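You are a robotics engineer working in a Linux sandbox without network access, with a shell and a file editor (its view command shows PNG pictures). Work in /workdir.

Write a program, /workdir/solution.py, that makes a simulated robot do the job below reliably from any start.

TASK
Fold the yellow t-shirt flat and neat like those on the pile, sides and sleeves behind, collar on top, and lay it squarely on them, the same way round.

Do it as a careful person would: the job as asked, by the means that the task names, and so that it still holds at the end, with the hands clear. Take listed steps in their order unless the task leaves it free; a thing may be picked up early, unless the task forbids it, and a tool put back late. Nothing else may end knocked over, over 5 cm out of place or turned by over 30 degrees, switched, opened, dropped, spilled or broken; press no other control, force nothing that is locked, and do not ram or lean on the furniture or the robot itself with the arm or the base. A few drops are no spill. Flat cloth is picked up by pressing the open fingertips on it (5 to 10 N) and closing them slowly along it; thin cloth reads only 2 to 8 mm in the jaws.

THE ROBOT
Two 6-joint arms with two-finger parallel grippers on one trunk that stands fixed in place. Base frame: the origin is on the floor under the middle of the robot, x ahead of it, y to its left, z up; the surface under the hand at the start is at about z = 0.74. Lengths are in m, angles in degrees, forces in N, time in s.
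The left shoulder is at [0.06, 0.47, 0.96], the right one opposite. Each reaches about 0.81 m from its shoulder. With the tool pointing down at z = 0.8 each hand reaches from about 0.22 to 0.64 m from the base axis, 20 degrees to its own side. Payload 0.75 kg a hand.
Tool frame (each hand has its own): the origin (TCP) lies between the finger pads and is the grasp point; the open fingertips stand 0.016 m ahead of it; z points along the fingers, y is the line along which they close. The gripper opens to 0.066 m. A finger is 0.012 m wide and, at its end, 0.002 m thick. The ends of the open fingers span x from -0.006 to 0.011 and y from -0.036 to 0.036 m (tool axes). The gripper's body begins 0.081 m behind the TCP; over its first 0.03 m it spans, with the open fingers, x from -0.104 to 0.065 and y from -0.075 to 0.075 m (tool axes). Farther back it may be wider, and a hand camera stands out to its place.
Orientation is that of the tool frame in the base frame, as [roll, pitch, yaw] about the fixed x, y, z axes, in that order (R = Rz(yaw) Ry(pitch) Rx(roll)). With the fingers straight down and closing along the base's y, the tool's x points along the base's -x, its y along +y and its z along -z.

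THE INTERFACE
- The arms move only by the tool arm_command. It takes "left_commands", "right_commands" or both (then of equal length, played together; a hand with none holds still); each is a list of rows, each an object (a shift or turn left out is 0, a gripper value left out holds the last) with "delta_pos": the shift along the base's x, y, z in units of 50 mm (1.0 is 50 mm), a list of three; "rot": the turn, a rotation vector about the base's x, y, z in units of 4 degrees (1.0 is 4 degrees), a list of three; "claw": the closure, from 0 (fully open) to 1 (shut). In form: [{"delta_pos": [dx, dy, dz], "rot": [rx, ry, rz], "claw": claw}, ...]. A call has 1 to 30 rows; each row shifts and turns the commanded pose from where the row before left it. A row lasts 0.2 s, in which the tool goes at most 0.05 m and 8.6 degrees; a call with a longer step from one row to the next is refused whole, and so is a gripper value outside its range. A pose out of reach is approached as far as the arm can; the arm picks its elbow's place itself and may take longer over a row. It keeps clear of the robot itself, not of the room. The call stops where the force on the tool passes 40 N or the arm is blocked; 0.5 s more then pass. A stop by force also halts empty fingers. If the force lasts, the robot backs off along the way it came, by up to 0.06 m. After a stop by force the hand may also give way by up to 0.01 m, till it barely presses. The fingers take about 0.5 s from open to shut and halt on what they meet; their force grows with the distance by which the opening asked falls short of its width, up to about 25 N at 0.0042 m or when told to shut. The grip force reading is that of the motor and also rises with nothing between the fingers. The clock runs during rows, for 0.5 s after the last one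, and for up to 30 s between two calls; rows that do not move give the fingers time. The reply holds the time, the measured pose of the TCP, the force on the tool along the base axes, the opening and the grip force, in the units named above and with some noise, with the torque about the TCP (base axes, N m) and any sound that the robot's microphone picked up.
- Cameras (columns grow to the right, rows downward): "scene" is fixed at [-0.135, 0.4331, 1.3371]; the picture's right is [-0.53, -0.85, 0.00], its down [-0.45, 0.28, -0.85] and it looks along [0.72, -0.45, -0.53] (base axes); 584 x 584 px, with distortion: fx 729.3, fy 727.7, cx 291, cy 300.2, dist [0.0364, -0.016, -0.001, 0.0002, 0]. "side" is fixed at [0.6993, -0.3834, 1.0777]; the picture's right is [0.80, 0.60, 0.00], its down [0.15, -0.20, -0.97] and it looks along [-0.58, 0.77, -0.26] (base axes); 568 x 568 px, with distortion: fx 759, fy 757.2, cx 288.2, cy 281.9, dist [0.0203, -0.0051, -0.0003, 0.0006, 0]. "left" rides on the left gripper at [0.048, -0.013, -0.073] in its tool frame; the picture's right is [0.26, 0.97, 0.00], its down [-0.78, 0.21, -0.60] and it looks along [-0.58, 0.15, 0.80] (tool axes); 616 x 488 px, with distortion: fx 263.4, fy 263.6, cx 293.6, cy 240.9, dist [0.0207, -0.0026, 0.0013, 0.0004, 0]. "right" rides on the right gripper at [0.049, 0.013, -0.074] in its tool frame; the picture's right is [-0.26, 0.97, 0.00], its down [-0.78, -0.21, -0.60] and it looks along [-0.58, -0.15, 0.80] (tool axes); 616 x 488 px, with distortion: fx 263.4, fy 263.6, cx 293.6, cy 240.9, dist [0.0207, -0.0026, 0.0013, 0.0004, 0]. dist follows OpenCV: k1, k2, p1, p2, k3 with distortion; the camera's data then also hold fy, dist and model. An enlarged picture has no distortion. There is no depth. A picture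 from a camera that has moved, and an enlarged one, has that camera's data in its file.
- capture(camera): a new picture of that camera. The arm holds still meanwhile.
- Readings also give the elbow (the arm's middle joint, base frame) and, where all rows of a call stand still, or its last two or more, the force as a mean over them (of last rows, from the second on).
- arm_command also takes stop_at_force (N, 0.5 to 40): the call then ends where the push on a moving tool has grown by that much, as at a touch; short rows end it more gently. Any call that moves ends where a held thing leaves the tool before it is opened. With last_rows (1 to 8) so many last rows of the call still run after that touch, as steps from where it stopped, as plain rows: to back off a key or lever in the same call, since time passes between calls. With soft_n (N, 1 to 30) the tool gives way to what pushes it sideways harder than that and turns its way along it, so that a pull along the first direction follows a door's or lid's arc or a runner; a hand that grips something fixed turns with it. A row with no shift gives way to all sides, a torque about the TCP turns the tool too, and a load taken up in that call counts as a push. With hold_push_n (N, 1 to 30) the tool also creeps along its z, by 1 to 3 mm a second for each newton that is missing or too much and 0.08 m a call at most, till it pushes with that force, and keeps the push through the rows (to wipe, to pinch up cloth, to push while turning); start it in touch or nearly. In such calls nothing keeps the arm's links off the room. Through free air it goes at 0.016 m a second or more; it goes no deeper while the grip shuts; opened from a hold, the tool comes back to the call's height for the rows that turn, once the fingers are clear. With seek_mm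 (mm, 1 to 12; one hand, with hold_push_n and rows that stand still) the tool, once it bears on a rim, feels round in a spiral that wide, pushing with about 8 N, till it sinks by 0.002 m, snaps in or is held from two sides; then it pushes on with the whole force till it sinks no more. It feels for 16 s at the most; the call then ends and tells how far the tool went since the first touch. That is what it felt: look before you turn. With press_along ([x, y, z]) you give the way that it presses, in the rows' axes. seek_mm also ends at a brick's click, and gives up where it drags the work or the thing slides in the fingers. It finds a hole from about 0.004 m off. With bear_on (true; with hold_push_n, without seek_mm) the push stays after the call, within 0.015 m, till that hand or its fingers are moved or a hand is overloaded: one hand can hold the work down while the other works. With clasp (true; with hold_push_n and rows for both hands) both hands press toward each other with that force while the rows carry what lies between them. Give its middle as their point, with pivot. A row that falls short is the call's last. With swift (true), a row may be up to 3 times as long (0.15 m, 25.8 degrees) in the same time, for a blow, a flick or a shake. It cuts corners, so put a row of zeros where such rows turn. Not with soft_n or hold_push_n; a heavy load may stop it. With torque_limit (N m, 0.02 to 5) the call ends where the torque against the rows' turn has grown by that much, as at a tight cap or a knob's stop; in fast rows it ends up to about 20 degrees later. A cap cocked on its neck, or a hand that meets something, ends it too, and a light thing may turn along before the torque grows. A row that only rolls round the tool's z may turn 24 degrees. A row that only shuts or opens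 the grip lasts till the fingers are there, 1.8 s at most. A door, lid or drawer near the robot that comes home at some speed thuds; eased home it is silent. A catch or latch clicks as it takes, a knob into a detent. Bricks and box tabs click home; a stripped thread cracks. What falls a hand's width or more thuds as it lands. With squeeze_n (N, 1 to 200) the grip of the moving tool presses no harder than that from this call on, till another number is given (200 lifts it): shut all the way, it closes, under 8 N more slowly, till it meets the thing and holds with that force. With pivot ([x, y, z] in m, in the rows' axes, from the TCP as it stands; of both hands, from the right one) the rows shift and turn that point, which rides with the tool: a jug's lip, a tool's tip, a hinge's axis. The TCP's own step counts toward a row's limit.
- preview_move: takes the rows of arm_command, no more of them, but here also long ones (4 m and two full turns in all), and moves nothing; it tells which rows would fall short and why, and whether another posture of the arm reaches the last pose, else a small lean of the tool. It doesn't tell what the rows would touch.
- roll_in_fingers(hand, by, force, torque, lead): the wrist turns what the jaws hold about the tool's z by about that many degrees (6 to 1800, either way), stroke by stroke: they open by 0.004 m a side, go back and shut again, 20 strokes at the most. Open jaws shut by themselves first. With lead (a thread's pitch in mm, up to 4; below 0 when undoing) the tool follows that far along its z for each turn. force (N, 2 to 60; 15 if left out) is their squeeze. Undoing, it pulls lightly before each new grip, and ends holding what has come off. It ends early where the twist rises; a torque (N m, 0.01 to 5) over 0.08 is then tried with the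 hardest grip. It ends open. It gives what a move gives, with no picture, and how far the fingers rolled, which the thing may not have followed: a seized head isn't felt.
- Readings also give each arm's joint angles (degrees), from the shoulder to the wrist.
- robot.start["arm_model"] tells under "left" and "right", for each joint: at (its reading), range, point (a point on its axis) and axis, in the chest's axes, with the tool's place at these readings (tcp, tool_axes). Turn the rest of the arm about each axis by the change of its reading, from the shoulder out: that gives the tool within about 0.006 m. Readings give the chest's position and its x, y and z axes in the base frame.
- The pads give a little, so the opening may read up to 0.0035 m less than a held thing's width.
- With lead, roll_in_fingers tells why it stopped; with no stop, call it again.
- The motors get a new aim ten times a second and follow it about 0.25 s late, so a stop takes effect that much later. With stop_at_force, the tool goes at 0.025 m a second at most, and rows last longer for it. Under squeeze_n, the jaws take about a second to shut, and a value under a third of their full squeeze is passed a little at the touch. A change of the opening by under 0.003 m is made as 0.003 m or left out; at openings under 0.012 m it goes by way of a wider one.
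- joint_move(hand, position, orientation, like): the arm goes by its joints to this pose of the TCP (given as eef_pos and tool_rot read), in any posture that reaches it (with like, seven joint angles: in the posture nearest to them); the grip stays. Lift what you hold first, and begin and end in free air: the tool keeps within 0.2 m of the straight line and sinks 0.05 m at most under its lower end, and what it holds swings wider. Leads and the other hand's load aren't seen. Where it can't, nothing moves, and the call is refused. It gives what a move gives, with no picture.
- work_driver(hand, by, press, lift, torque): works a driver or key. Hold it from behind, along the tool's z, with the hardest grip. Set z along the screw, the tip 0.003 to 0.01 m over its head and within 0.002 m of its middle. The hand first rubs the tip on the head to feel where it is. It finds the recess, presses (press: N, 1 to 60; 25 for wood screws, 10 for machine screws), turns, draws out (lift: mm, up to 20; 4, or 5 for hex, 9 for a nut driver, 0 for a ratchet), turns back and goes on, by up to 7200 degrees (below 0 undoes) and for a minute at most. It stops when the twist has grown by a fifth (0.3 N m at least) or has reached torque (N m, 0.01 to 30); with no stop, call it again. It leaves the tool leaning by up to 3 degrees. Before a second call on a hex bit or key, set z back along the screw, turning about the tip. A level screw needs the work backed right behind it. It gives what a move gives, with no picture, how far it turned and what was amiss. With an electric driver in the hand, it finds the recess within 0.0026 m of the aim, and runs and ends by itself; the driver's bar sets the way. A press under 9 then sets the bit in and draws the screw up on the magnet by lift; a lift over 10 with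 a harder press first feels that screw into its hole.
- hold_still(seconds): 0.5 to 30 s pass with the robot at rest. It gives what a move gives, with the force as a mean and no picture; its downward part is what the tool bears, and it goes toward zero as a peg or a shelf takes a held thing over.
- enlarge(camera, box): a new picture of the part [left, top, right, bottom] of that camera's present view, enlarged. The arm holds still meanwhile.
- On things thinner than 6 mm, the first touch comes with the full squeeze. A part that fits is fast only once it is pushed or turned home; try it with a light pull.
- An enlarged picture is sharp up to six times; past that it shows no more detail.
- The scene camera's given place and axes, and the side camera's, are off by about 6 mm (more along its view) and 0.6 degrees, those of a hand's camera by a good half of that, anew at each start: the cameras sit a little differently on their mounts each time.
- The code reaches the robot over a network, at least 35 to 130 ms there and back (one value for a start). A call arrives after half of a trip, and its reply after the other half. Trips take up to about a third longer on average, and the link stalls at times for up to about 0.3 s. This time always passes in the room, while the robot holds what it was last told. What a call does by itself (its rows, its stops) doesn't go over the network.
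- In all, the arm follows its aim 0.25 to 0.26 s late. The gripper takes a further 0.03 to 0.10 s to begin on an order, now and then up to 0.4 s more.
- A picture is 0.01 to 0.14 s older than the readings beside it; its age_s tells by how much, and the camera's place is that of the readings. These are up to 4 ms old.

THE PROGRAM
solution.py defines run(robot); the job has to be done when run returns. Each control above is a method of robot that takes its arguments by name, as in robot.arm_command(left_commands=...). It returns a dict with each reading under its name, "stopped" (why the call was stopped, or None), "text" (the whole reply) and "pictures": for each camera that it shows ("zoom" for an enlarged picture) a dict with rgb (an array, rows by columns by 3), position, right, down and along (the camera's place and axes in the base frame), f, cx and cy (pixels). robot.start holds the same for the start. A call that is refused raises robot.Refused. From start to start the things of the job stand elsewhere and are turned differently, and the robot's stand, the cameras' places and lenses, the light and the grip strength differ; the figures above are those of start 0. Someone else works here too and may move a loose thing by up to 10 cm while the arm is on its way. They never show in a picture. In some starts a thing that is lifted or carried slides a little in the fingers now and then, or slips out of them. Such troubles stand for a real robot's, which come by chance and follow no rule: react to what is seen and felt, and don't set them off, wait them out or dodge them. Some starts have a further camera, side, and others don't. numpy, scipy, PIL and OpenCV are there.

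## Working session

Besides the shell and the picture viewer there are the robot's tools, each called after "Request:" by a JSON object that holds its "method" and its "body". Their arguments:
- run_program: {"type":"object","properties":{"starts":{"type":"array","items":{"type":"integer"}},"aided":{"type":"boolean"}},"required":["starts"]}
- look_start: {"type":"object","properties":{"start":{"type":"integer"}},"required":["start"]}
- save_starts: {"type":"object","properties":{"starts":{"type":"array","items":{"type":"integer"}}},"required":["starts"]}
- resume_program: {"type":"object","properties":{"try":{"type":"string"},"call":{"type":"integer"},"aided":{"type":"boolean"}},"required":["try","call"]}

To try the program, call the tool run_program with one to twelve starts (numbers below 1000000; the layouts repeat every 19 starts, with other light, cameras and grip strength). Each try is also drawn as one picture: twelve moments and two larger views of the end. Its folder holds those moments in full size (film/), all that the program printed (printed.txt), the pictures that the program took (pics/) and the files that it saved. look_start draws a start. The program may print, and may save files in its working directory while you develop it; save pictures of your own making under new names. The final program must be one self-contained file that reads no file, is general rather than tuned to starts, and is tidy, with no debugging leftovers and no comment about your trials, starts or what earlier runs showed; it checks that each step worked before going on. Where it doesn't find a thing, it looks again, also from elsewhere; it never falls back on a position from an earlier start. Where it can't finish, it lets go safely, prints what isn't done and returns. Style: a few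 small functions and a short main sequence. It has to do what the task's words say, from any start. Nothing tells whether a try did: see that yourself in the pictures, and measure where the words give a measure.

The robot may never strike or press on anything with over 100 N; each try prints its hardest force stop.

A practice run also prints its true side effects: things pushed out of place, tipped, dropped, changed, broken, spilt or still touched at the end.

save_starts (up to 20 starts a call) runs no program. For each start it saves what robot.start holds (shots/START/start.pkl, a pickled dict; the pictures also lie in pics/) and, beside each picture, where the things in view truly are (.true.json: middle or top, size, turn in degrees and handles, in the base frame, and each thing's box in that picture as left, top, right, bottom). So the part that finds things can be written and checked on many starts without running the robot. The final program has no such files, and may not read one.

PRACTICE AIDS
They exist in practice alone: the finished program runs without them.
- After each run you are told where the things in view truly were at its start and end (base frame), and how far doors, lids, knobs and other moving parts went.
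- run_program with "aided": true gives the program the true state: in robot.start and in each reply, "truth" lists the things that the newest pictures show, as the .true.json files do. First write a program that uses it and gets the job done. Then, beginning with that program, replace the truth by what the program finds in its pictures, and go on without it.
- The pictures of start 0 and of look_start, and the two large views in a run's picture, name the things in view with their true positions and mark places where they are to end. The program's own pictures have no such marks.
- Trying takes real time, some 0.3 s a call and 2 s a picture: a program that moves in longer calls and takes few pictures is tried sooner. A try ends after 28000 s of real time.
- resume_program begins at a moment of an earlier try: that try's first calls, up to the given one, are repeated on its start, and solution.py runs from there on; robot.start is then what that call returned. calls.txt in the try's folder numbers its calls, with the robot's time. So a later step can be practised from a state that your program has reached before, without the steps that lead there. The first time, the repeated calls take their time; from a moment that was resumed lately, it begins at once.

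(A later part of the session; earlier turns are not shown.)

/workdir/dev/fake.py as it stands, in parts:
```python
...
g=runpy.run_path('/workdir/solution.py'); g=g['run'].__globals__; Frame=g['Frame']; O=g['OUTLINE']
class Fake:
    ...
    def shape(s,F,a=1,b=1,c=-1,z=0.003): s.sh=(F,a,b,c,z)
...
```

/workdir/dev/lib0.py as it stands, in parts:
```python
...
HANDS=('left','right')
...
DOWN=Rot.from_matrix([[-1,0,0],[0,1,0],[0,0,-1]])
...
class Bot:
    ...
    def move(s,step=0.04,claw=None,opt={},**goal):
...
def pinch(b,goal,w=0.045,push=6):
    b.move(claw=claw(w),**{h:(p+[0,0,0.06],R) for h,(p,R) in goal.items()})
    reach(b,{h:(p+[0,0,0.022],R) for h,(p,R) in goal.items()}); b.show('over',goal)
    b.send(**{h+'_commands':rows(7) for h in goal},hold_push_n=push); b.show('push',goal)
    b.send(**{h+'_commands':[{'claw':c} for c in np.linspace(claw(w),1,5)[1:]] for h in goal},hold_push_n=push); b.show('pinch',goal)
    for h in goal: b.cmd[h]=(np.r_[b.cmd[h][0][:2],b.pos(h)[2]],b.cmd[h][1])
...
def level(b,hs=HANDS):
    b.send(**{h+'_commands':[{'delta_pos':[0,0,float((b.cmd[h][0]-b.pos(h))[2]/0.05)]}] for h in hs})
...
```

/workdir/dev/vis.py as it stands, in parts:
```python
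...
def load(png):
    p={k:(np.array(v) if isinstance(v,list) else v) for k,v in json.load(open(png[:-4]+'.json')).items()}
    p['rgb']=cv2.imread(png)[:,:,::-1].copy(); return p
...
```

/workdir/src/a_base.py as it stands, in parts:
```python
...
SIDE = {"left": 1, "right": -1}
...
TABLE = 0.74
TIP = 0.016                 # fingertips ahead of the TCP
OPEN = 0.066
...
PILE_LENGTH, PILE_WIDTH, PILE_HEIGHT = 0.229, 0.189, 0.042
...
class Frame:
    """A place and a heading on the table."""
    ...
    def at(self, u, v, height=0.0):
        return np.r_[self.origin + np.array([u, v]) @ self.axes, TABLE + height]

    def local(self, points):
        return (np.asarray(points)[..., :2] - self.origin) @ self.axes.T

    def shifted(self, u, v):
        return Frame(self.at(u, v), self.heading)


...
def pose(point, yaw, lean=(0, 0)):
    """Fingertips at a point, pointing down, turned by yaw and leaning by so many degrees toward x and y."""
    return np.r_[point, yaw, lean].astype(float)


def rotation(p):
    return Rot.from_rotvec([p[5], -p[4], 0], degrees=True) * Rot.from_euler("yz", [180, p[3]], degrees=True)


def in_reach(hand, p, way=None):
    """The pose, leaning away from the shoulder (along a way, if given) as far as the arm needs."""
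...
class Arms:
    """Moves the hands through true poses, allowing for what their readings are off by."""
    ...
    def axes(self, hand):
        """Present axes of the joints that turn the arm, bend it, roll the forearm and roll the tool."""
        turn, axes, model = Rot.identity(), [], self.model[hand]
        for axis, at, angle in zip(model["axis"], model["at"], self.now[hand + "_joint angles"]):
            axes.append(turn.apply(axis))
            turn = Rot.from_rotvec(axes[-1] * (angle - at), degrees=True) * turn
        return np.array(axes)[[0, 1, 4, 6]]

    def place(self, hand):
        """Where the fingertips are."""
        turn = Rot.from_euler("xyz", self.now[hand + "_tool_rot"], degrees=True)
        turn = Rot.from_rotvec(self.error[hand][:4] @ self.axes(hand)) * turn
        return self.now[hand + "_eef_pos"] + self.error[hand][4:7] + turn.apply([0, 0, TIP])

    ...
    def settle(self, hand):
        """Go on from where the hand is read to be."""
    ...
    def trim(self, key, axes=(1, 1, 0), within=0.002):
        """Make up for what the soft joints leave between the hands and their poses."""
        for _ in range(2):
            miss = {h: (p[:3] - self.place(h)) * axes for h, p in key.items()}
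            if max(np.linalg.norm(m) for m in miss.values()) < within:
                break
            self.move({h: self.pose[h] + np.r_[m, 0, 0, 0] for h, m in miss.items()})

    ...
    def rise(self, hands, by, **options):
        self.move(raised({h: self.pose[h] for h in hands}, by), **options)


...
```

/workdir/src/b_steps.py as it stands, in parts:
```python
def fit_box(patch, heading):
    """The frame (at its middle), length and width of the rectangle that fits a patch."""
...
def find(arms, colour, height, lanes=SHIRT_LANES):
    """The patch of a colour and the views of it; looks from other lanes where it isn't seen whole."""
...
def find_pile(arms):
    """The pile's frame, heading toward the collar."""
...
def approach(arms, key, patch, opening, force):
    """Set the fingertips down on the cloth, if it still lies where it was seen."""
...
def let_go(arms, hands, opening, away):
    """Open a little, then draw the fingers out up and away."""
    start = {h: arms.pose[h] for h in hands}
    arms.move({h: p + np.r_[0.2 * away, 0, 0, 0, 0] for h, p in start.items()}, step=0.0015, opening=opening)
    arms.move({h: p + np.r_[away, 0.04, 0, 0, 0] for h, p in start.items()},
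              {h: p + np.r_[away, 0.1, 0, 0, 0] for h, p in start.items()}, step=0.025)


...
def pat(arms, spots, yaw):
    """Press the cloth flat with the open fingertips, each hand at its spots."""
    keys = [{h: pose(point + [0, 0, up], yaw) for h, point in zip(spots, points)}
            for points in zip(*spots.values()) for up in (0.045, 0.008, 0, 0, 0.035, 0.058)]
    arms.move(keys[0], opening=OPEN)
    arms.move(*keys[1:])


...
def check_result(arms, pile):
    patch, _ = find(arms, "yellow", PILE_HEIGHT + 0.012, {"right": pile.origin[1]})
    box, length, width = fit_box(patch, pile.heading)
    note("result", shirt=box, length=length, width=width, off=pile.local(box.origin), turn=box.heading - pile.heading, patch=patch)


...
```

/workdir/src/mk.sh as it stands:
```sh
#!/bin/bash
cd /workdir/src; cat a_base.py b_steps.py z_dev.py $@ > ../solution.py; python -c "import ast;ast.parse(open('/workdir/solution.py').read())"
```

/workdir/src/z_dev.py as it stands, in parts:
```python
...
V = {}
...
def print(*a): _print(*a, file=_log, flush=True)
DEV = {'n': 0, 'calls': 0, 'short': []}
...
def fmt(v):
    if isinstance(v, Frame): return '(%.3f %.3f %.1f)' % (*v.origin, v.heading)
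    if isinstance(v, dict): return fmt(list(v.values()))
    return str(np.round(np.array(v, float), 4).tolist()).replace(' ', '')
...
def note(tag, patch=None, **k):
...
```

View /workdir/pics/m2.png

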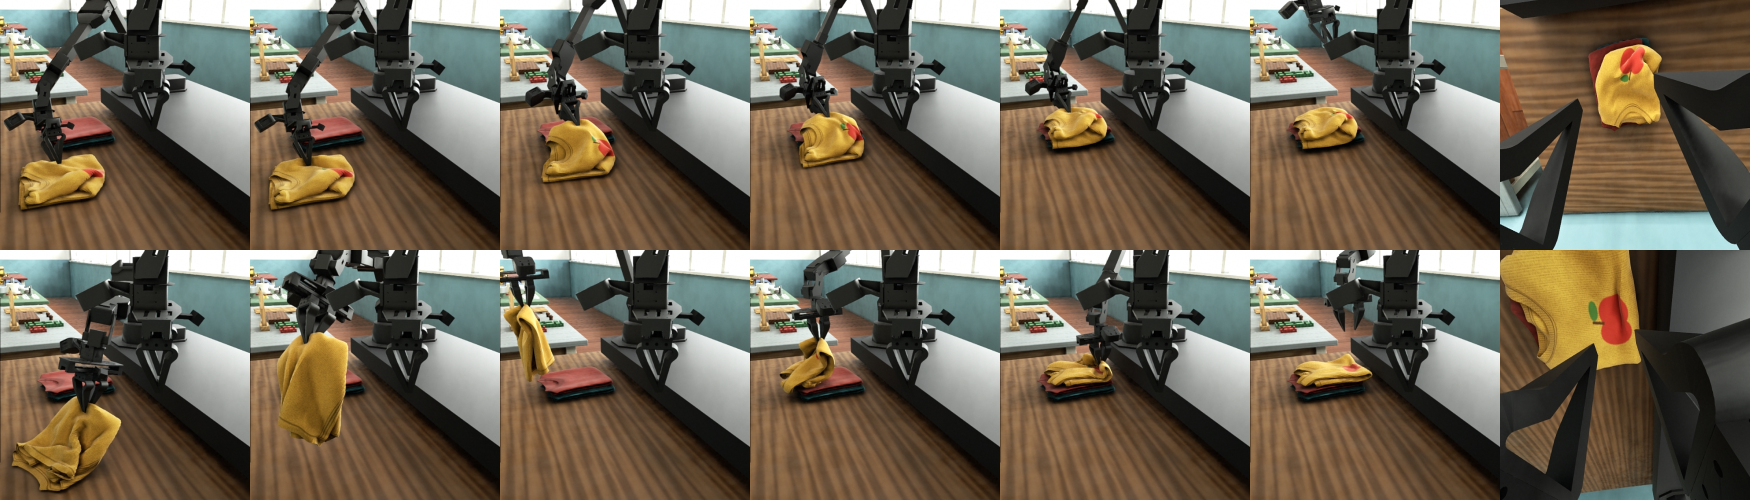

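```bash
cd /workdir && sed -n '120,130p' runs/020_start1/calls.txt | cut -c1-160; for s in 0 1 3 4 5 6 9 10 12 14 16 17; do echo "$s: $(grep -A1 -m1 ' strip:' runs/020_start$s/log.txt | grep -o 'width=[0-9.]*\|top [0-9.]*' | tr '\n' ' ') | $(grep -A1 ' strip:' runs/020_start$s/log.txt | tail -2| grep -o 'width=[0-9.]*\|top [0-9.]*' | tr '\n' ' ') | $(grep -A1 -m1 ' parcel:' runs/020_start$s/log.txt | grep -o '^#[0-9]*\|length=[0-9.]*\|width=[0-9.]*\|top [0-9.]*' | tr '\n' ' ') $(grep 'hem up' runs/020_start$s/log.txt | grep -o 'collar=[0-9.]*\|widths=[^ ]*' | tr '\n' ' ') $(grep ' pinch:' runs/020_start$s/log.txt | tail -1 | grep -o 'widths=[^ ]*')"; done; grep NOTE runs/020_*/log.txt | cut -c1-300 | head; cat dev/fake.py | head -60
```

```text
120 133.1 s capture
121 133.2 s capture
122 134.4 s arm_command
123 134.5 s capture
124 134.6 s capture
125 136.0 s arm_command
126 136.1 s capture
127 136.2 s capture
128 137.7 s arm_command
129 139.9 s arm_command
130 145.2 s arm_command
0: width=0.1728 top 0.774  | width=0.1706 top 0.774  | #123 length=0.2038 width=0.1762 top 0.782  collar=0.296 widths=[0.005,0.0034]  widths=[0.0056]
1: width=0.1844 top 0.762  | width=0.1804 top 0.761  | #127 length=0.2128 width=0.183 top 0.775  collar=0.2883 widths=[0.0038,0.0026]  widths=[0.0037]
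3: width=0.1896 top 0.762  | width=0.1866 top 0.762  | #125 length=0.2402 width=0.1911 top 0.785  collar=0.0759 widths=[0.0062,0.0022]  widths=[0.0073,0.0024]
4: width=0.1861 top 0.767  | width=0.1842 top 0.763  | #129 length=0.221 width=0.1858 top 0.781  collar=0.3044 widths=[0.0033,0.0022]  widths=[0.0033]
5: width=0.1841 top 0.773  | width=0.1789 top 0.774  | #133 length=0.2176 width=0.1805 top 0.784  collar=0.2974 widths=[0.0021,0.0027]  widths=[0.0072]
6: width=0.1879 top 0.769  | width=0.1859 top 0.77  | #130 length=0.2163 width=0.186 top 0.787  collar=0.2917 widths=[0.0024,0.0026]  widths=[0.0064]
9: width=0.1805 top 0.774  | width=0.1796 top 0.773  | #121 length=0.1908 width=0.1763 top 0.792  collar=0.2752 widths=[0.0046,0.0043]  widths=[0.0038]
10: width=0.1766 top 0.769  | width=0.172 top 0.765  | #125 length=0.2066 width=0.1738 top 0.777  collar=0.2901 widths=[0.0034,0.0028]  widths=[0.0053]
12: width=0.1798 top 0.77  | width=0.1791 top 0.767  | #144 length=0.2104 width=0.1823 top 0.78  collar=0.2901 widths=[0.0034,0.003]  widths=[0.0032]
14: width=0.1785 top 0.77  | width=0.1789 top 0.763  | #138 length=0.2119 width=0.185 top 0.788  collar=0.2902 widths=[0.003,0.0029]  widths=[0.0032]
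16: width=0.1783 top 0.782  | width=0.1754 top 0.769  | #139 length=0.1895 width=0.1812 top 0.794  collar=0.2858 widths=[0.0019,0.0043]  widths=[0.0065]
17: width=0.1836 top 0.761  | width=0.1815 top 0.759  | #141 length=0.2132 width=0.1819 top 0.778  collar=0.2898 widths=[0.0041,0.0026]  widths=[0.0036]
runs/020_start3/log.txt:   NOTE right hand out of reach, approached as far as the arm can: row 2 (row 2: the arm would meet the robot's body; short by 0.006 m and 0.0 degrees)
import sys,pickle,runpy,os,numpy as np,cv2,json
from scipy.spatial.transform import Rotation as Rot
import ik
os.makedirs('/tmp/fk',exist_ok=True); os.chdir('/tmp/fk')
g=runpy.run_path('/workdir/solution.py'); g=g['run'].__globals__; Frame=g['Frame']; O=g['OUTLINE']
class Fake:
    class Refused(Exception): pass
    def __init__(s,n):
        S=s.start=pickle.load(open(f'/workdir/shots/{n}/start.pkl','rb')); s.S=dict(S); s.t=0; S['pictures']={k:S['pictures'][k] for k in ('left','right','scene')}
        s.p={h:np.array(S[h+'_eef_pos']) for h in g['HANDS']}; s.R={h:Rot.from_euler('xyz',S[h+'_tool_rot'],degrees=True) for h in s.p}; s.R0=dict(s.R); s.p0=dict(s.p)
        s.q={h:np.array(S[h+'_joint angles'])[ik.J] for h in s.p}; s.w={h:0.066 for h in s.p}; s.Q={h:[] for h in s.p}
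        T={t['name']:t for c in ('scene','side','left','right') if os.path.exists(f'/workdir/shots/{n}/pics/000_{c}.true.json') for t in json.load(open(f'/workdir/shots/{n}/pics/000_{c}.true.json'))['things']}
        y=T['yellow t-shirt']; oc=np.array(y['own_corners']); hem=(oc[0]+oc[1])/2; s.shape(Frame(hem,g['heading_of'](y['neck']-hem)))
        r=T.get('folded red t-shirt',{'centre':[0.5,-0.4],'yaw':-90}); s.pile=Frame(r['centre'],[v for k,v in r.items() if 'yaw' in k or 'turn' in k][0]+90)
    def shape(s,F,a=1,b=1,c=-1,z=0.003): s.sh=(F,a,b,c,z)
    def arm_command(s,**k):
        n=0
        for h in s.p:
            for r in k.get(h+'_commands',[]):
                d=np.array(r.get('delta_pos',[0,0,0]))*0.05; w=np.array(r.get('rot',[0,0,0]))*4; assert np.linalg.norm(d)<=0.05 and np.linalg.norm(w)<=8.6
                s.p[h]=s.p[h]+d; s.R[h]=Rot.from_rotvec(w,degrees=True)*s.R[h]
                if 'claw' in r: assert 0<=r['claw']<=1; s.w[h]=max(0.0045,0.066*(1-r['claw']))
                s.q[h],e=ik.ik(h,s.p[h],s.R[h],s.q[h]); s.Q[h].append(s.q[h])
                if e>0.002 or (s.q[h]<[-175,-104,2,-175,-105,-175]).any() or (s.q[h]>[175,70,178,175,126,175]).any(): print('   IK',h,s.p[h].round(3),s.q[h].round(0),round(e,3))
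            n=max(n,len(k.get(h+'_commands',[])))
        assert 1<=n<=30; json.dumps(k); s.t+=0.2*n+0.6; o=dict(t=s.t,stopped=None,text='')
        for h in s.p: o.update({h+'_eef_pos':s.p[h].tolist(),h+'_tool_rot':s.R[h].as_euler('xyz',degrees=True).tolist(),h+'_wrist_force':[0,0,9],h+'_grip_width':s.w[h],h+'_joint angles':np.insert(s.q[h],2,0).tolist()})
        return o
    def capture(s,camera):
        h=camera; P=dict(s.start['pictures'][h]); T=s.R[h]*s.R0[h].inv(); P['position']=s.p[h]+T.apply(P['position']-s.p0[h]); P['dist']=np.zeros(5)
        for k in ('right','down','along'): P[k]=T.apply(P[k])
        r,c=np.indices((488,616)); D=((c-P['cx'])/P['f'])[...,None]*P['right']+((r-P['cy'])/P['f'])[...,None]*P['down']+P['along']
        im=np.zeros((488,616,3),np.uint8)+np.uint8([125,80,50])
        for (F,a,b,c0,z),col in (((s.pile.shifted(-0.3355,0),0.0945,0.0945,0.221,0.036),(180,60,55)),(s.sh,(215,160,50))):
            uv=F.local(P['position']+D*((0.74+z-P['position'][2])/np.minimum(D[...,2:],-0.05)))
            m=np.zeros((600,600),np.uint8); cv2.fillPoly(m,[((O+[0.05,0.3])*1000).astype(np.int32)],1); px=((uv+[0.05,0.3])*1000).astype(np.float32)
            im[(cv2.remap(m,px,None,0)>0)&(uv[...,1]>-a)&(uv[...,1]<b)&(uv[...,0]>c0)]=col
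        P['rgb']=im; return {'pictures':{h:P}}
g['SNAP']=(); rb=Fake(int(sys.argv[1])); note0=g['note']; slide0=g['slide']
def slide(arms,patch,start,goal,*a,**k):
    slide0(arms,patch,start,goal,*a,**k); F=rb.sh[0]; o=goal.at(*start.local(F.origin)); rb.shape(Frame(o,F.heading+goal.heading-start.heading),*rb.sh[1:])
def note(tag,**k):
    note0(tag,**k); F=rb.sh[0]
    if tag=='laid': rb.shape(g['LAID'].shifted(-0.212,0.082),0.09)
    if tag=='over': rb.shape(F,0.09,0.09)
    if tag=='pinch' and rb.sh[2]<1 and rb.sh[3]<0: rb.shape(F.shifted(-0.17,0),0.09,0.09,0.225,0.012)
    if tag=='on pile': rb.shape(rb.pile.shifted(-0.3375,0),0.09,0.09,0.225,0.054)
g['note']=note; g['slide']=slide
g['run'](rb)
for h in rb.Q: print(h,np.min(rb.Q[h],0).round(0),np.max(rb.Q[h],0).round(0))
```

```bash
cd /workdir && cat > dev/mkres.py <<'E'
# usage: mkres.py run:start:call ...  -> src/res.py with RES={t:(start,error,tag)}
import sys,re
R={}
for a in sys.argv[1:]:
    run,s,c=a.split(':'); d=f'/workdir/runs/{run}_start{s}'
    t=float([l for l in open(d+'/calls.txt') if l.split()[0]==c][0].split()[1])
    err=eval(re.findall(r'ERR (\S+)',open(d+'/log.txt').read())[-1]); R[t]=(int(s),err)
open('/workdir/src/res.py','w').write('RES=%r\n'%R+'''
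def resumed(robot):
    t=min(RES,key=lambda t:abs(t-robot.start['t'])); s,err=RES[t]; print('resumed',s,t,robot.start['t'],list(robot.start['pictures']))
    if 'arm_model' not in robot.start: print('NO MODEL')
    arms=Arms(robot); arms.error=dict(zip(HANDS,np.array(err))); print('   ERR',fmt(arms.error))
    for h in HANDS: arms.settle(h)
    V.update(variants(s)); print('V',V)
    return arms
''')
print({t:v[0] for t,v in R.items()})
E
python dev/mkres.py 020:1:127 020:17:141 020:12:144 020:4:129
cat > src/x1.py <<'E'
def variants(n):
    return {1:dict(turn=1,after='slide',bite=0.04,inn=0.008),17:dict(turn=2,after='slide',bite=0.05,inn=0.016),12:dict(turn=0,after='push',bite=0.04,inn=0.012),4:dict(turn=0,after='push',bite=0.05,inn=0.008)}.get(n,dict(turn=1,after='slide',bite=0.04,inn=0.008))
SNAP=SNAP+('flip up','flip mid','flip end','edge up','edge mid','edge end','pushed','turned')
def snap_all(arms):
    arms.robot.robot.start['pictures'].setdefault('scene',None)
def spin(arms, patch, box, by, to, hand='right'):
    y0=-35
    def key(part,z): return {hand: pose(np.r_[box.origin+part*(to-box.origin),z], y0+part*by)}
    approach(arms,key(0,TABLE+0.012),patch,OPEN,3)
    z=arms.pose[hand][2]
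    arms.move(*[key((i+1)/25,z) for i in range(25)],hold_push_n=3,press_along=DOWN)
    arms.level([hand]); note('turned'); arms.rise([hand],0.08)
def flip(arms, parcel, length, width, patch, goal):
    s = 1 if abs((parcel.heading+180)%360-180)<90 else -1
    G = Frame(parcel.origin, (parcel.heading+90)%180-90)
    half=width/2-0.016
    def key(F,u,height,tip=0,half=half+0.002):
        return {h: in_reach(h,pose(F.at(s*u,SIDE[h]*half,height),F.heading-90*SIDE[h],np.array([s*tip,-25*SIDE[h]])@F.axes)) for h in HANDS}
    u0=V['inn']-length/2
    pinch(arms,key(G,u0,0.008,5,half),patch,V['bite'])
    arms.move(key(G,u0+0.025,0.10),key(G,u0+0.08,0.19),key(G,u0+0.10,0.26),step=0.035)
    note('flip up',widths=[arms.width(h) for h in HANDS],z=[arms.place(h)[2] for h in HANDS])
    L=length
    arms.move(key(goal,-L/2-0.03,0.25),key(goal,-L/2-0.01,L-0.025),key(goal,-L/2+0.11,0.125),step=0.03)
    note('flip mid')
    arms.move(key(goal,L/2-0.05,0.045),key(goal,L/2-0.02,0.014),step=0.025)
    note('flip end',widths=[arms.width(h) for h in HANDS],miss=[arms.place(h)-arms.pose[h][:3] for h in HANDS])
    let_go(arms,HANDS,0.03,0.025*s*goal.axes[0])
def edge_slide(arms,parcel,width,patch,pile):
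    def key(F,v,height,tip): return {'right':pose(F.at(0,v,height),F.heading,tip*F.axes[1])}
    arms.move({"left": pose((0.36, 0.3, 1.05), -20)})
    v=0.014-width/2
    pinch(arms,key(parcel,v,0.01,12),patch,0.055,4)
    gap=pile.local(parcel.at(0,v))[1]
    arms.move(key(parcel,v-0.005,0.04,35),key(pile,max(gap-0.05,0.13),0.10,50),key(pile,0.09,0.11,50),step=0.025)
    note('edge up',widths=arms.width('right'))
    arms.move(key(pile,0,0.095,50),step=0.02)
    note('edge mid')
    arms.move(key(pile,v,0.062,45),step=0.02)
    note('edge end',miss=arms.place('right')-arms.pose['right'][:3])
    let_go(arms,['right'],0.03,-0.035*pile.axes[1])
def push(arms,pile,sign,by,turn):
    def key(F,gap,height): return {'right':pose(F.at(0,-sign*(PILE_WIDTH/2+gap),height),F.heading+90*sign if sign<0 else F.heading+90,sign*15*F.axes[1])}
    arms.move(key(pile,0.025,0.11),opening=OPEN); arms.move(key(pile,0.025,0.006)); arms.trim(key(pile,0.025,0.006),axes=(1,1,1))
    F=pile; keys=[]
    for i in range(10):
        F=Frame(F.at(0,sign*by/10),F.heading+turn/10); keys.append({'right':key(F,0.003,0.006)['right']+arms.pose['right']-key(pile,0.025,0.006)['right']})
    arms.move(*keys,step=0.02); note('pushed',goal=F,place=arms.place('right'),f=arms.now['right_wrist_force'])
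    arms.move(key(F,0.025,0.02),key(F,0.025,0.12))
def pile_truth():
    print('   PILE',[(t['centre'],t['yaw']) for t in DEV.get('truth',[]) if 'folded' in t['name']])
def dev_run(robot):
    arms=resumed(robot); robot.start['pictures'].setdefault('scene',None)
    def parcel_of(heading):
        patch,_=find(arms,'yellow',0.012); box,length,width=fit_box(patch,heading); note('parcel',shirt=box,length=length,width=width,patch=patch); return box,length,width,patch
    box,length,width,patch=parcel_of(19)
    if V['turn']==1:
        arms.move({"left": pose((0.36, 0.3, 1.05), -20)})
        spin(arms,patch,box,180-box.heading,np.array([0.43,0.0])); box,length,width,patch=parcel_of(180)
    if V['turn']==2:
        for k in range(2):
            by=(180-box.heading)/(2-k); start=Frame(box.origin,-by/2); 
            uv=box.local(start.at(0,1))-0; r=min(length/2/max(abs(uv[0]),1e-3),width/2/max(abs(uv[1]),1e-3))
            slide2(arms,patch,start,Frame((0.44,0.0),by/2),0.068); box,length,width,patch=parcel_of(box.heading+by)
    flip(arms,box,length,width,patch,Frame((0.42,-0.06) if V['turn'] else (0.45,0.12),0 if V['turn'] else 15))
    box,length,width,patch=parcel_of(0 if V['turn'] else 195)
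    pile,_=find_pile(arms); pile_truth()
    if V['after']=='slide':
        edge_slide(arms,box,width,patch,pile); check_result(arms,pile); pile_truth()
    else:
        by=(-0.19-pile.origin[1])/np.cos(np.radians(pile.heading)); push(arms,pile,1,by,-12)
        p2,_=find_pile(arms); pile_truth(); push(arms,p2,-1,by,12); find_pile(arms); pile_truth()
def slide2(arms,patch,start,goal,r):
    def key(part,heights):
        frame = Frame(start.origin + part * (goal.origin - start.origin), start.heading + part * (goal.heading - start.heading))
        return {h: pose(frame.at(0,SIDE[h]*r,heights[h]),frame.heading-90*SIDE[h],-27*SIDE[h]*frame.axes[1]) for h in HANDS}
    approach(arms, key(0, dict.fromkeys(HANDS, patch.height)), patch, 0.03, 3)
    heights = {h: arms.pose[h][2] - TABLE for h in HANDS}
    arms.move(*[key((i + 1) / 16, heights) for i in range(16)], hold_push_n=3, press_along=DOWN)
    arms.level(HANDS); note('turned'); arms.rise(HANDS, 0.08)
E
grep -n "arm_model" -r dev/lib0.py dev/e*.py | head -3; head -c 600 runs/015_start7/printed.txt; python - <<'E'
import pickle
S=pickle.load(open('/workdir/shots/1/start.pkl','rb')); T=pickle.load(open('/workdir/shots/17/start.pkl','rb')); print(S['arm_model']['left']); print(T['arm_model']['left'])
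E
```

```text
{136.2: 1, 158.8: 17, 135.9: 12, 127.3: 4}
  TRUTH [[0.479, -0.164, 0.758], [0.407, -0.159, 0.758], [0.55, 0.135, 0.765], [0.455, 0.194, 0.745]] [0.532, 0.252, 0.742] 0.766 0.53
above t=75.3 l pos [0.5125 0.1968 0.8199] err [-0.0111  0.0013  0.0099] rerr [-0.2 -1.2 -0.8] F [-2.6  1.4  0.1] w 0.0093 0.0 
above t=75.3 r pos [ 0.4821 -0.1104  0.8105] err [ 0.001  -0.0039  0.0005] rerr [ 0.3  0.7 -0.1] F [-8.  -5.4  0.7] w 0.0102 0.1 
low t=77.1 l pos [0.5211 0.1978 0.7668] err [-0.0025  0.0023  0.0088] rerr [-0.1 -1.1 -0.4] F [-5.3  3.7  1.5] w 0.0093 0.0 
low t=77.1 r pos [ 0.4813 -0.1086  0.7605] err [ 0.0002 -0.0021  0.0025] rerr [ 0.5{'at': [51.54, 14.64, 0.0, 71.32, -0.03, 95.02, 51.32], 'range': [[-175.0, 175.0], [-104.0, 70.0], [0.0, 0.0], [2.0, 178.0], [-175.0, 175.0], [-105.0, 126.0], [-175.0, 175.0]], 'point': [[0.06, 0.47, -0.048], [0.06, 0.47, 0.0], [0.06, 0.47, 0.0], [0.143, 0.3655, 0.2752], [0.2671, 0.2093, 0.2893], [0.3291, 0.1312, 0.2963], [0.3281, 0.1326, 0.1916]], 'axis': [[0.0, 0.0, -1.0], [0.783, 0.622, 0.0], [0.0, 0.0, 0.0], [0.783, 0.622, 0.0], [-0.6204, 0.7811, -0.0704], [0.783, 0.622, 0.0005], [0.0103, -0.0137, 0.9999]], 'slides': [False, False, False, False, False, False, False], 'tcp': [0.3272, 0.1339, 0.0966], 'tool_axes': [[-1.0, 0.003, 0.0095], [0.0031, 0.9999, 0.0137], [-0.0095, 0.0137, -0.9999]]}
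{'at': [60.04, 11.88, 0.0, 72.93, -0.01, 96.15, 59.82], 'range': [[-175.0, 175.0], [-104.0, 70.0], [0.0, 0.0], [2.0, 178.0], [-175.0, 175.0], [-105.0, 126.0], [-175.0, 175.0]], 'point': [[0.06, 0.47, -0.0481], [0.06, 0.47, 0.0], [0.06, 0.47, 0.0], [0.1199, 0.366, 0.2813], [0.2194, 0.1934, 0.2994], [0.2691, 0.1071, 0.3085], [0.2683, 0.1087, 0.2037]], 'axis': [[0.0, 0.0, -1.0], [0.8664, 0.4993, 0.0], [0.0, 0.0, 0.0], [0.8664, 0.4993, 0.0], [-0.4973, 0.8628, -0.0905], [0.8664, 0.4994, 0.0001], [0.0083, -0.0145, 0.9999]], 'slides': [False, False, False, False, False, False, False], 'tcp': [0.2676, 0.11, 0.1087], 'tool_axes': [[-1.0, 0.003, 0.0075], [0.0032, 0.9999, 0.0145], [-0.0075, 0.0145, -0.9999]]}
```

```bash
cd /workdir && cat > dev/mkres.py <<'E'
# usage: mkres.py run:start:call ...  -> src/res.py
import sys,re,pickle,os
R={}
for a in sys.argv[1:]:
    run,s,c=a.split(':'); d=f'/workdir/runs/{run}_start{s}'
    l=[l for l in open(d+'/calls.txt') if l.split()[0]==c][0].split(); t=float(l[1]); assert l[3]=='arm_command',l
    err=eval(re.findall(r'ERR (\S+)',open(d+'/log.txt').read())[-1])
    side=any('side' in f for f in os.listdir(d)+os.listdir(d+'/pics')); R[t]=(int(s),err,side)
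M=pickle.load(open('/workdir/shots/1/start.pkl','rb'))['arm_model']; M={h:{k:M[h][k] for k in ('at','axis')} for h in ('left','right')}
open('/workdir/src/res.py','w').write('RES=%r\nMODEL=%r\n'%(R,M)+'''
def resumed(robot):
    t=min(RES,key=lambda t:abs(t-robot.start['t'])); s,err,side=RES[t]; print('resumed',s,t,robot.start['t'],list(robot.start['pictures']))
    robot.start.setdefault('arm_model',MODEL); robot.start['pictures'].setdefault('scene',None)
    if side: robot.start['pictures'].setdefault('side',None)
    arms=Arms(robot); arms.error=dict(zip(HANDS,np.array(err))); print('   ERR',fmt(arms.error))
    for h in HANDS: arms.settle(h)
    V.update(variants(s)); print('V',V)
    return arms
''')
print({t:(v[0],v[2]) for t,v in R.items()})
E
python dev/mkres.py 020:1:125 020:17:139 020:12:142 020:4:127 && src/mk.sh res.py x1.py && cat > dev/fake2.py <<'E'
# dry run of dev_run from a parcel / strip state
import sys,re
src=open('/workdir/dev/fake.py').read().split("g['SNAP']=()")[0]; exec(src)
g['SNAP']=(); rb=Fake(int(sys.argv[1])); note0=g['note']; rb.t=rb.start['t']=[t for t,v in g['RES'].items() if v[0]==int(sys.argv[1])][0]
for t in g['RES']: g['RES'][t]=(g['RES'][t][0],np.zeros((2,10)),False)
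def parcel(c,h): rb.shape(Frame(c,h).shifted(-0.3375,0),0.09,0.09,0.225,0.012)
parcel((0.47,0.04),19); N=[0]
def note(tag,**k):
    note0(tag,**k)
    if tag=='turned': N[0]+=1; parcel((0.43,0),180 if g['V']['turn']==1 or N[0]==2 else 100)
    if tag=='flip end': parcel((0.42,-0.06),0) if g['V']['turn'] else parcel((0.45,0.12),195)
    if tag=='edge end': parcel(rb.pile.origin,rb.pile.heading)
    if tag=='pushed': rb.pile=k['goal']
g['note']=note
g['run'](rb)
for h in rb.Q: print(h,np.min(rb.Q[h],0).round(0),np.max(rb.Q[h],0).round(0))
E
cd dev; for s in 1 17 12 4; do python fake2.py $s | tail -8; grep -A12 Traceback /tmp/fk/log.txt | tail -6; done
```

```text
{136.0: (1, True), 158.6: (17, True), 135.8: (12, True), 127.2: (4, True)}
left [ 30.  -3.  45.  -4.  30. -69.] [ 56.  63.  98.  31. 112.  44.]
right [-33.  -8.  45.  -5.  25. -90.] [ 52.  63. 121.  66. 111.  86.]
left [  30.   -3.   45.   -4.   17. -109.] [ 56.  63.  99.  35. 112.  50.]
right [ -20.   -6.   45.   -5.   16. -105.] [ 52.  63. 121.  59. 111.  46.]
   IK right [0.551 0.058 0.763] [  41.   70.   46.   64.   27. -114.] 0.0
   IK right [0.552 0.058 0.763] [  41.   70.   46.   65.   26. -115.] 0.0
   IK right [0.553 0.059 0.763] [  41.   70.   45.   66.   26. -116.] 0.0
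left [ 19.  -7.  46.  -4.  14. -79.] [ 52.  41. 118.  34. 112.  31.]
right [ -21.   -7.   45.  -28.   25. -142.] [ 64.  70. 127.  77. 111. 146.]
   IK right [0.551 0.058 0.763] [  41.   70.   46.   64.   27. -114.] 0.0
   IK right [0.552 0.058 0.763] [  41.   70.   46.   65.   26. -115.] 0.0
   IK right [0.553 0.059 0.763] [  41.   70.   45.   66.   26. -116.] 0.0
left [ 19.  -7.  46.  -4.  13. -79.] [ 52.  41. 118.  34. 112.  35.]
right [ -14.   -6.   45.  -19.   24. -127.] [ 58.  70. 109.  77. 111. 150.]
```

```bash
cd /workdir && sed -i "s/else (0.45,0.12),0 if V\['turn'\] else 15/else (0.43,0.07),0 if V['turn'] else 5/" src/x1.py && src/mk.sh res.py x1.py
```

```text
(no output)
```

Request:
{"method": "resume_program", "body": {"try": "020_start1", "call": 125, "aided": true}}

```text
start 1: the program ran to its end; ended at 175 s after 39 calls; force stops 0; side effects: vt shirt is still touched; picture: runs/021_start1/film.png
truly, at the start (base frame, m): yellow t-shirt middle [0.471, 0.036, 0.742], its own corners (two of the hem, then the upper outer ends) [[0.315, 0.274, 0.742], [0.195, -0.036, 0.742], [0.487, -0.241, 0.743], [0.669, 0.23, 0.743]], the middle of its top edge [0.66, -0.038, 0.742], 100% lying open; folded red t-shirt middle [0.488, -0.464, 0.771], turned -95.0 degrees; folded teal t-shirt middle [0.486, -0.466, 0.75], turned -98.0 degrees
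truly, at the end (base frame, m): yellow t-shirt middle [0.449, 0.018, 0.751], its own corners (two of the hem, then the upper outer ends) [[0.472, 0.135, 0.747], [0.374, 0.097, 0.749], [0.495, 0.066, 0.749], [0.38, 0.027, 0.75]], the middle of its top edge [0.423, 0.13, 0.742], 28% lying open; folded teal t-shirt middle [0.486, -0.466, 0.75], turned -98.0 degrees; folded red t-shirt middle [0.488, -0.464, 0.771], turned -95.0 degrees
EXC Interrupted('the fingers missed the cloth')
```

Request:
{"method": "resume_program", "body": {"try": "020_start12", "call": 142, "aided": true}}

```text
start 12: the program ran to its end; ended at 204 s after 64 calls; force stops 1, the hardest at 40 N; side effects: none; picture: runs/022_start12/film.png
truly, at the start (base frame, m): yellow t-shirt middle [0.414, -0.043, 0.742], its own corners (two of the hem, then the upper outer ends) [[0.186, 0.128, 0.742], [0.179, -0.205, 0.742], [0.524, -0.298, 0.743], [0.534, 0.207, 0.743]], the middle of its top edge [0.617, -0.047, 0.742], 100% lying open; folded red t-shirt middle [0.433, -0.473, 0.771], turned -66.0 degrees; folded teal t-shirt middle [0.43, -0.472, 0.75], turned -68.0 degrees
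truly, at the end (base frame, m): yellow t-shirt middle [0.425, 0.072, 0.752], its own corners (two of the hem, then the upper outer ends) [[0.34, -0.012, 0.749], [0.347, 0.152, 0.744], [0.384, 0.032, 0.746], [0.34, 0.093, 0.747]], the middle of its top edge [0.307, 0.055, 0.742], 30% lying open; folded teal t-shirt middle [0.452, -0.449, 0.75], turned -64.0 degrees; folded red t-shirt middle [0.448, -0.447, 0.771], turned -64.0 degrees
EXC Interrupted('stopped in row 21 (right hand): the force on the tool passed its limit at 40 N (the rea
```

```bash
cd /workdir; ls -ld --time-style=full-iso runs/02[1-9]*; for d in runs/02[1-9]*; do echo == $d; grep -v ERR $d/log.txt | cut -c1-220; done
```

```text
drwxr-xr-x 4 agent agent 4096 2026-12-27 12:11:51.065997369 +0000 runs/021_start1
drwxr-xr-x 4 agent agent 4096 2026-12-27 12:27:15.590031160 +0000 runs/022_start12
== runs/021_start1
V {'turn': 1, 'after': 'slide', 'bite': 0.04, 'inn': 0.008}
resumed 1 136.0 136.0 []
V {'turn': 1, 'after': 'slide', 'bite': 0.04, 'inn': 0.008}
#9 t140 parcel: shirt=(0.470 0.041 18.3) length=0.2134 width=0.1826
   TRUE [[0.573,0.034,0.751],[0.537,0.124,0.748]] neck [0.57,0.077,0.742] top 0.775
#18 t156 turned:
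#30 t164 parcel: shirt=(0.441 0.023 193.1) length=0.187 width=0.2202
   TRUE [[0.461,0.13,0.747],[0.368,0.1,0.749]] neck [0.418,0.131,0.742] top 0.777
#39 t175 pinch: widths=[0.0023,0.0] miss=[[0.0025,0.0019,-0.0053],[0.002,0.0018,-0.0056]]
Traceback (most recent call last):
  File "solution.py", line 691, in run
    try: (dev_run if 'dev_run' in globals() else _run)(robot)
         ~~~~~~~~~~~~~~~~~~~~~~~~~~~~~~~~~~~~~~~~~~~~~^^^^^^^
  File "solution.py", line 769, in dev_run
    flip(arms,box,length,width,patch,Frame((0.42,-0.06) if V['turn'] else (0.43,0.07),0 if V['turn'] else 5))
    ~~~~^^^^^^^^^^^^^^^^^^^^^^^^^^^^^^^^^^^^^^^^^^^^^^^^^^^^^^^^^^^^^^^^^^^^^^^^^^^^^^^^^^^^^^^^^^^^^^^^^^^^^
  File "solution.py", line 724, in flip
    pinch(arms,key(G,u0,0.008,5,half),patch,V['bite'])
    ~~~~~^^^^^^^^^^^^^^^^^^^^^^^^^^^^^^^^^^^^^^^^^^^^^
  File "solution.py", line 427, in pinch
    raise Interrupted("the fingers missed the cloth")
<run_path>.Interrupted: the fingers missed the cloth

wall 215
== runs/022_start12
V {'turn': 1, 'after': 'slide', 'bite': 0.04, 'inn': 0.008}
resumed 12 135.8 135.8 []
V {'turn': 0, 'after': 'push', 'bite': 0.04, 'inn': 0.012}
#9 t140 parcel: shirt=(0.478 0.030 24.6) length=0.2105 width=0.1815
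   TRUE [[0.574,0.058,0.746],[0.542,0.119,0.755]] neck [0.579,0.068,0.742] top 0.78
#19 t151 pinch: widths=[0.0051,0.0044] miss=[[0.0047,-0.0022,0.0012],[0.0028,0.0013,-0.0024]]
#20 t154 flip up: widths=[0.0049,0.004] z=[0.9769,0.9755]
#23 t158 flip mid:
#26 t160 flip end: widths=[0.0049,0.0038] miss=[[-0.0103,-0.0022,0.0003],[-0.0114,0.0012,-0.0031]]
#39 t169 parcel: shirt=(0.418 0.070 186.1) length=0.2233 width=0.1971
   TRUE [[0.34,-0.012,0.749],[0.347,0.152,0.744]] neck [0.307,0.055,0.742] top 0.776
#45 t174 pile: shirt=(0.427 -0.477 25.1) length=0.2084 width=0.1745 misfit=[0.007,0.0073] fit=(0.420 -0.448 24.8) folds=[0.1165,0.0583,-0.2256]
   PILE [([0.433, -0.473, 0.771], -66.0), ([0.43, -0.472, 0.75], -68.0)]
#50 t185 pushed: goal=(0.321 -0.179 13.1) place=[0.3503,-0.2778,0.7448] f=[2.8,-0.7,0.2]
#59 t192 pile: shirt=(0.325 -0.187 16.2) length=0.2089 width=0.1792 misfit=[0.0069,0.0072] fit=(0.323 -0.171 15.5) folds=[0.1061,0.0733,-0.2274]
   PILE [([0.328, -0.183, 0.771], -73.0), ([0.333, -0.184, 0.75], -75.0)]
   NOTE stops so far: 1, the hardest at 40 N
   NOTE stopped in row 21 (right hand): the force on the tool passed its limit at 40 N (the readings are from after the stop); the commanded pose is now the measured one
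Traceback (most recent call last):
  File "solution.py", line 691, in run
    try: (dev_run if 'dev_run' in globals() else _run)(robot)
         ~~~~~~~~~~~~~~~~~~~~~~~~~~~~~~~~~~~~~~~~~~~~~^^^^^^^
  File "solution.py", line 776, in dev_run
    p2,_=find_pile(arms); pile_truth(); push(arms,p2,-1,by,12); find_pile(arms); pile_truth()
                                        ~~~~^^^^^^^^^^^^^^^^^^
  File "solution.py", line 752, in push
    arms.move(*keys,step=0.02); note('pushed',goal=F,place=arms.place('right'),f=arms.now['right_wrist_force'])
    ~~~~~~~~~^^^^^^^^^^^^^^^^^
  File "solution.py", line 157, in move
    self.send({h: r[i:i + 30] for h, r in rows.items()}, **options)
    ~~~~~~~~~^^^^^^^^^^^^^^^^^^^^^^^^^^^^^^^^^^^^^^^^^^^^^^^^^^^^^^
  File "solution.py", line 136, in send
    raise Interrupted(self.now["stopped"] or "a pose was out of reach")
<run_path>.Interrupted: stopped in row 21 (right hand): the force on the tool passed its limit at 40 N (the readings are from after the stop); the commanded pose is now the measured one

wall 296
```

```bash
cd /workdir && python - <<'E'
import cv2,glob,numpy as np
fs=sorted(glob.glob('runs/021_start1/map*'))+sorted(glob.glob('runs/022_start12/map*parcel*'))+sorted(glob.glob('runs/022_start12/cam_side*'))+sorted(glob.glob('runs/022_start12/cam_scene*'))
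print(fs)
I=[cv2.resize(cv2.imread(f),(400,400),interpolation=cv2.INTER_AREA) for f in fs]; I+=[I[0]*0]*(-len(I)%4)
cv2.imwrite('pics/m.png',np.vstack([np.hstack(I[i:i+4]) for i in range(0,len(I),4)]))
E
```

```text
['runs/021_start1/map_01_parcel.png', 'runs/021_start1/map_03_parcel.png', 'runs/022_start12/map_01_parcel.png', 'runs/022_start12/map_06_parcel.png', 'runs/022_start12/cam_side_03_flip_up.jpg', 'runs/022_start12/cam_side_04_flip_mid.jpg', 'runs/022_start12/cam_side_05_flip_end.jpg', 'runs/022_start12/cam_side_08_pushed.jpg', 'runs/022_start12/cam_scene_03_flip_up.jpg', 'runs/022_start12/cam_scene_04_flip_mid.jpg', 'runs/022_start12/cam_scene_05_flip_end.jpg', 'runs/022_start12/cam_scene_08_pushed.jpg']
```

View /workdir/pics/m.png

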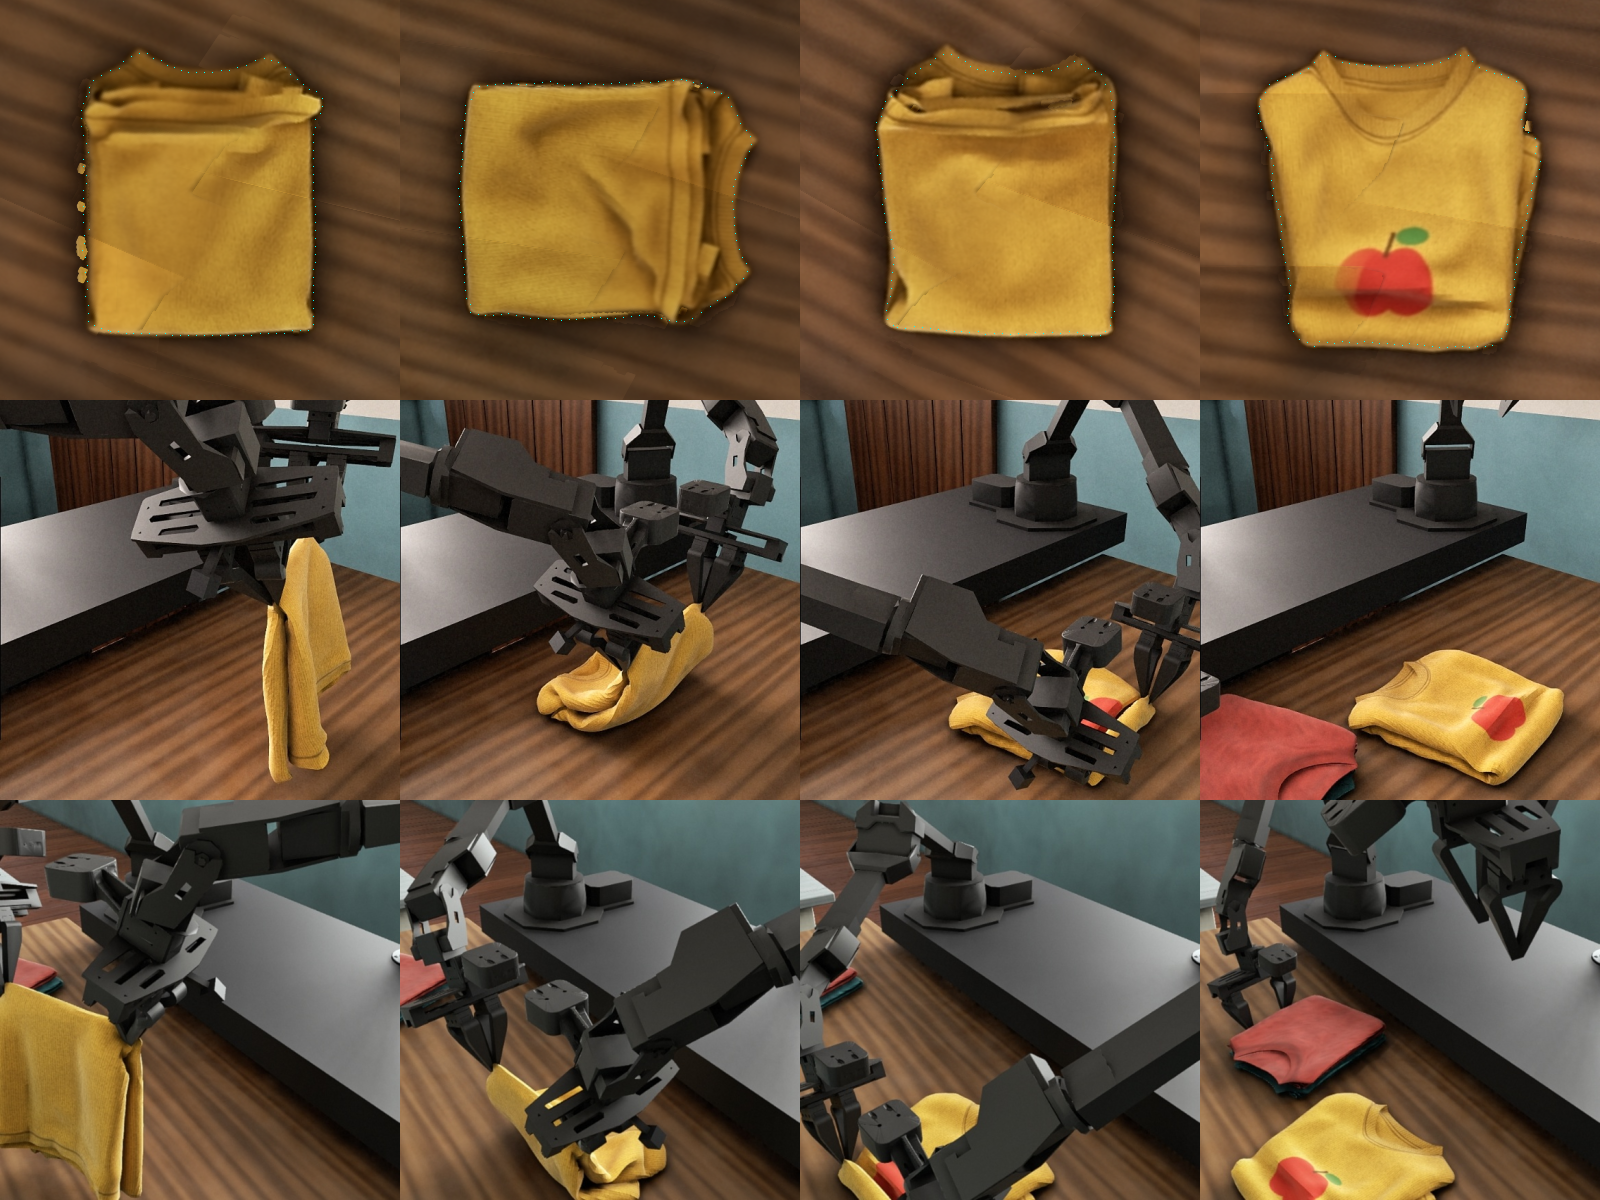

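```bash
cd /workdir && tail -5 runs/022_start12/calls.txt && cat >> src/x1.py <<'E'
def probe(arms,key):
    rows={}
    for h,p in key.items():
        place = p[:3] - rotation(p).apply([0, 0, TIP]); lp,lt=arms.aim[h]
        up=np.r_[place[:2],1.0]
        rows[h+'_commands']=[{"delta_pos":((up-lp)/0.05).tolist(),"rot":((rotation(p)*lt.inv()).as_rotvec(degrees=True)/4).tolist()},{"delta_pos":((place-up)/0.05).tolist()}]
    return arms.robot.robot.preview_move(**rows)['text'].replace('\n',' ')[:330]
def dev_run(robot):
    arms=resumed(robot)
    for psi,c in ((0,(0.42,0)),(-65,(0.44,0.06)),(-65,(0.36,0.17)),(0,(0.28,-0.15)),(10,(0.5,-0.13))):
        for sep in (0.15,0.135):
            for name,yl,yr,lean in (('cams in',90,-90,0),('cams in',90,-90,10),('same',90,90,10),('same-',-90,-90,10),('motors in',-90,90,20)):
                F=Frame(c,psi); key={h:in_reach(h,pose(F.at(0,SIDE[h]*sep/2,0.06 if c[1]<-0.1 else 0.005),psi+y,-lean*SIDE[h]*F.axes[1])) for h,y in zip(HANDS,(yl,yr))}
                print('PROBE',psi,c,sep,name,lean,probe(arms,key))
    def parcel_of(heading):
        patch,_=find(arms,'yellow',0.012); box,length,width=fit_box(patch,heading); note('parcel',shirt=box,length=length,width=width,patch=patch); return box,length,width,patch
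    box,length,width,patch=parcel_of(19)
    pat(arms,{'right':[box.at(u,v,0.002) for v in (0.075,-0.075) for u in (-0.055,-0.022,0.04,0.06)]},box.heading-90)
    box,length,width,patch=parcel_of(19)
    flip(arms,box,length,width,patch,Frame((0.43,-0.03),10))
    box,length,width,patch=parcel_of(190)
    arms.move({"left": pose((0.36, 0.3, 1.05), -20)})
    pat(arms,{'right':[box.at(0.02-length/2,v,0.002) for v in (-0.04,-0.015,0.015,0.04)]},box.heading-180)
    pile,_=find_pile(arms); pile_truth()
    box,length,width,patch=parcel_of(10)
    edge_slide(arms,box,width,patch,pile); check_result(arms,pile); pile_truth()
E
src/mk.sh res.py x1.py
```

```text
202 195.6 s arm_command
203 197.0 s arm_command
204 197.7 s arm_command
205 198.5 s arm_command
206 203.5 s arm_command
```

Request:
{"method": "resume_program", "body": {"try": "020_start12", "call": 142, "aided": true}}

```text
start 12: the program ran to its end; ended at 239 s after 145 calls; force stops 0; side effects: none; picture: runs/023_start12/film.png
truly, at the start (base frame, m): yellow t-shirt middle [0.414, -0.043, 0.742], its own corners (two of the hem, then the upper outer ends) [[0.186, 0.128, 0.742], [0.179, -0.205, 0.742], [0.524, -0.298, 0.743], [0.534, 0.207, 0.743]], the middle of its top edge [0.617, -0.047, 0.742], 100% lying open; folded red t-shirt middle [0.433, -0.473, 0.771], turned -66.0 degrees; folded teal t-shirt middle [0.43, -0.472, 0.75], turned -68.0 degrees
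truly, at the end (base frame, m): yellow t-shirt middle [0.433, -0.476, 0.794], its own corners (two of the hem, then the upper outer ends) [[0.388, -0.533, 0.79], [0.324, -0.391, 0.761], [0.409, -0.517, 0.8], [0.359, -0.471, 0.795]], the middle of its top edge [0.339, -0.534, 0.783], 30% lying open; folded red t-shirt middle [0.433, -0.473, 0.771], turned -66.0 degrees; folded teal t-shirt middle [0.43, -0.472, 0.75], turned -68.0 degrees
```

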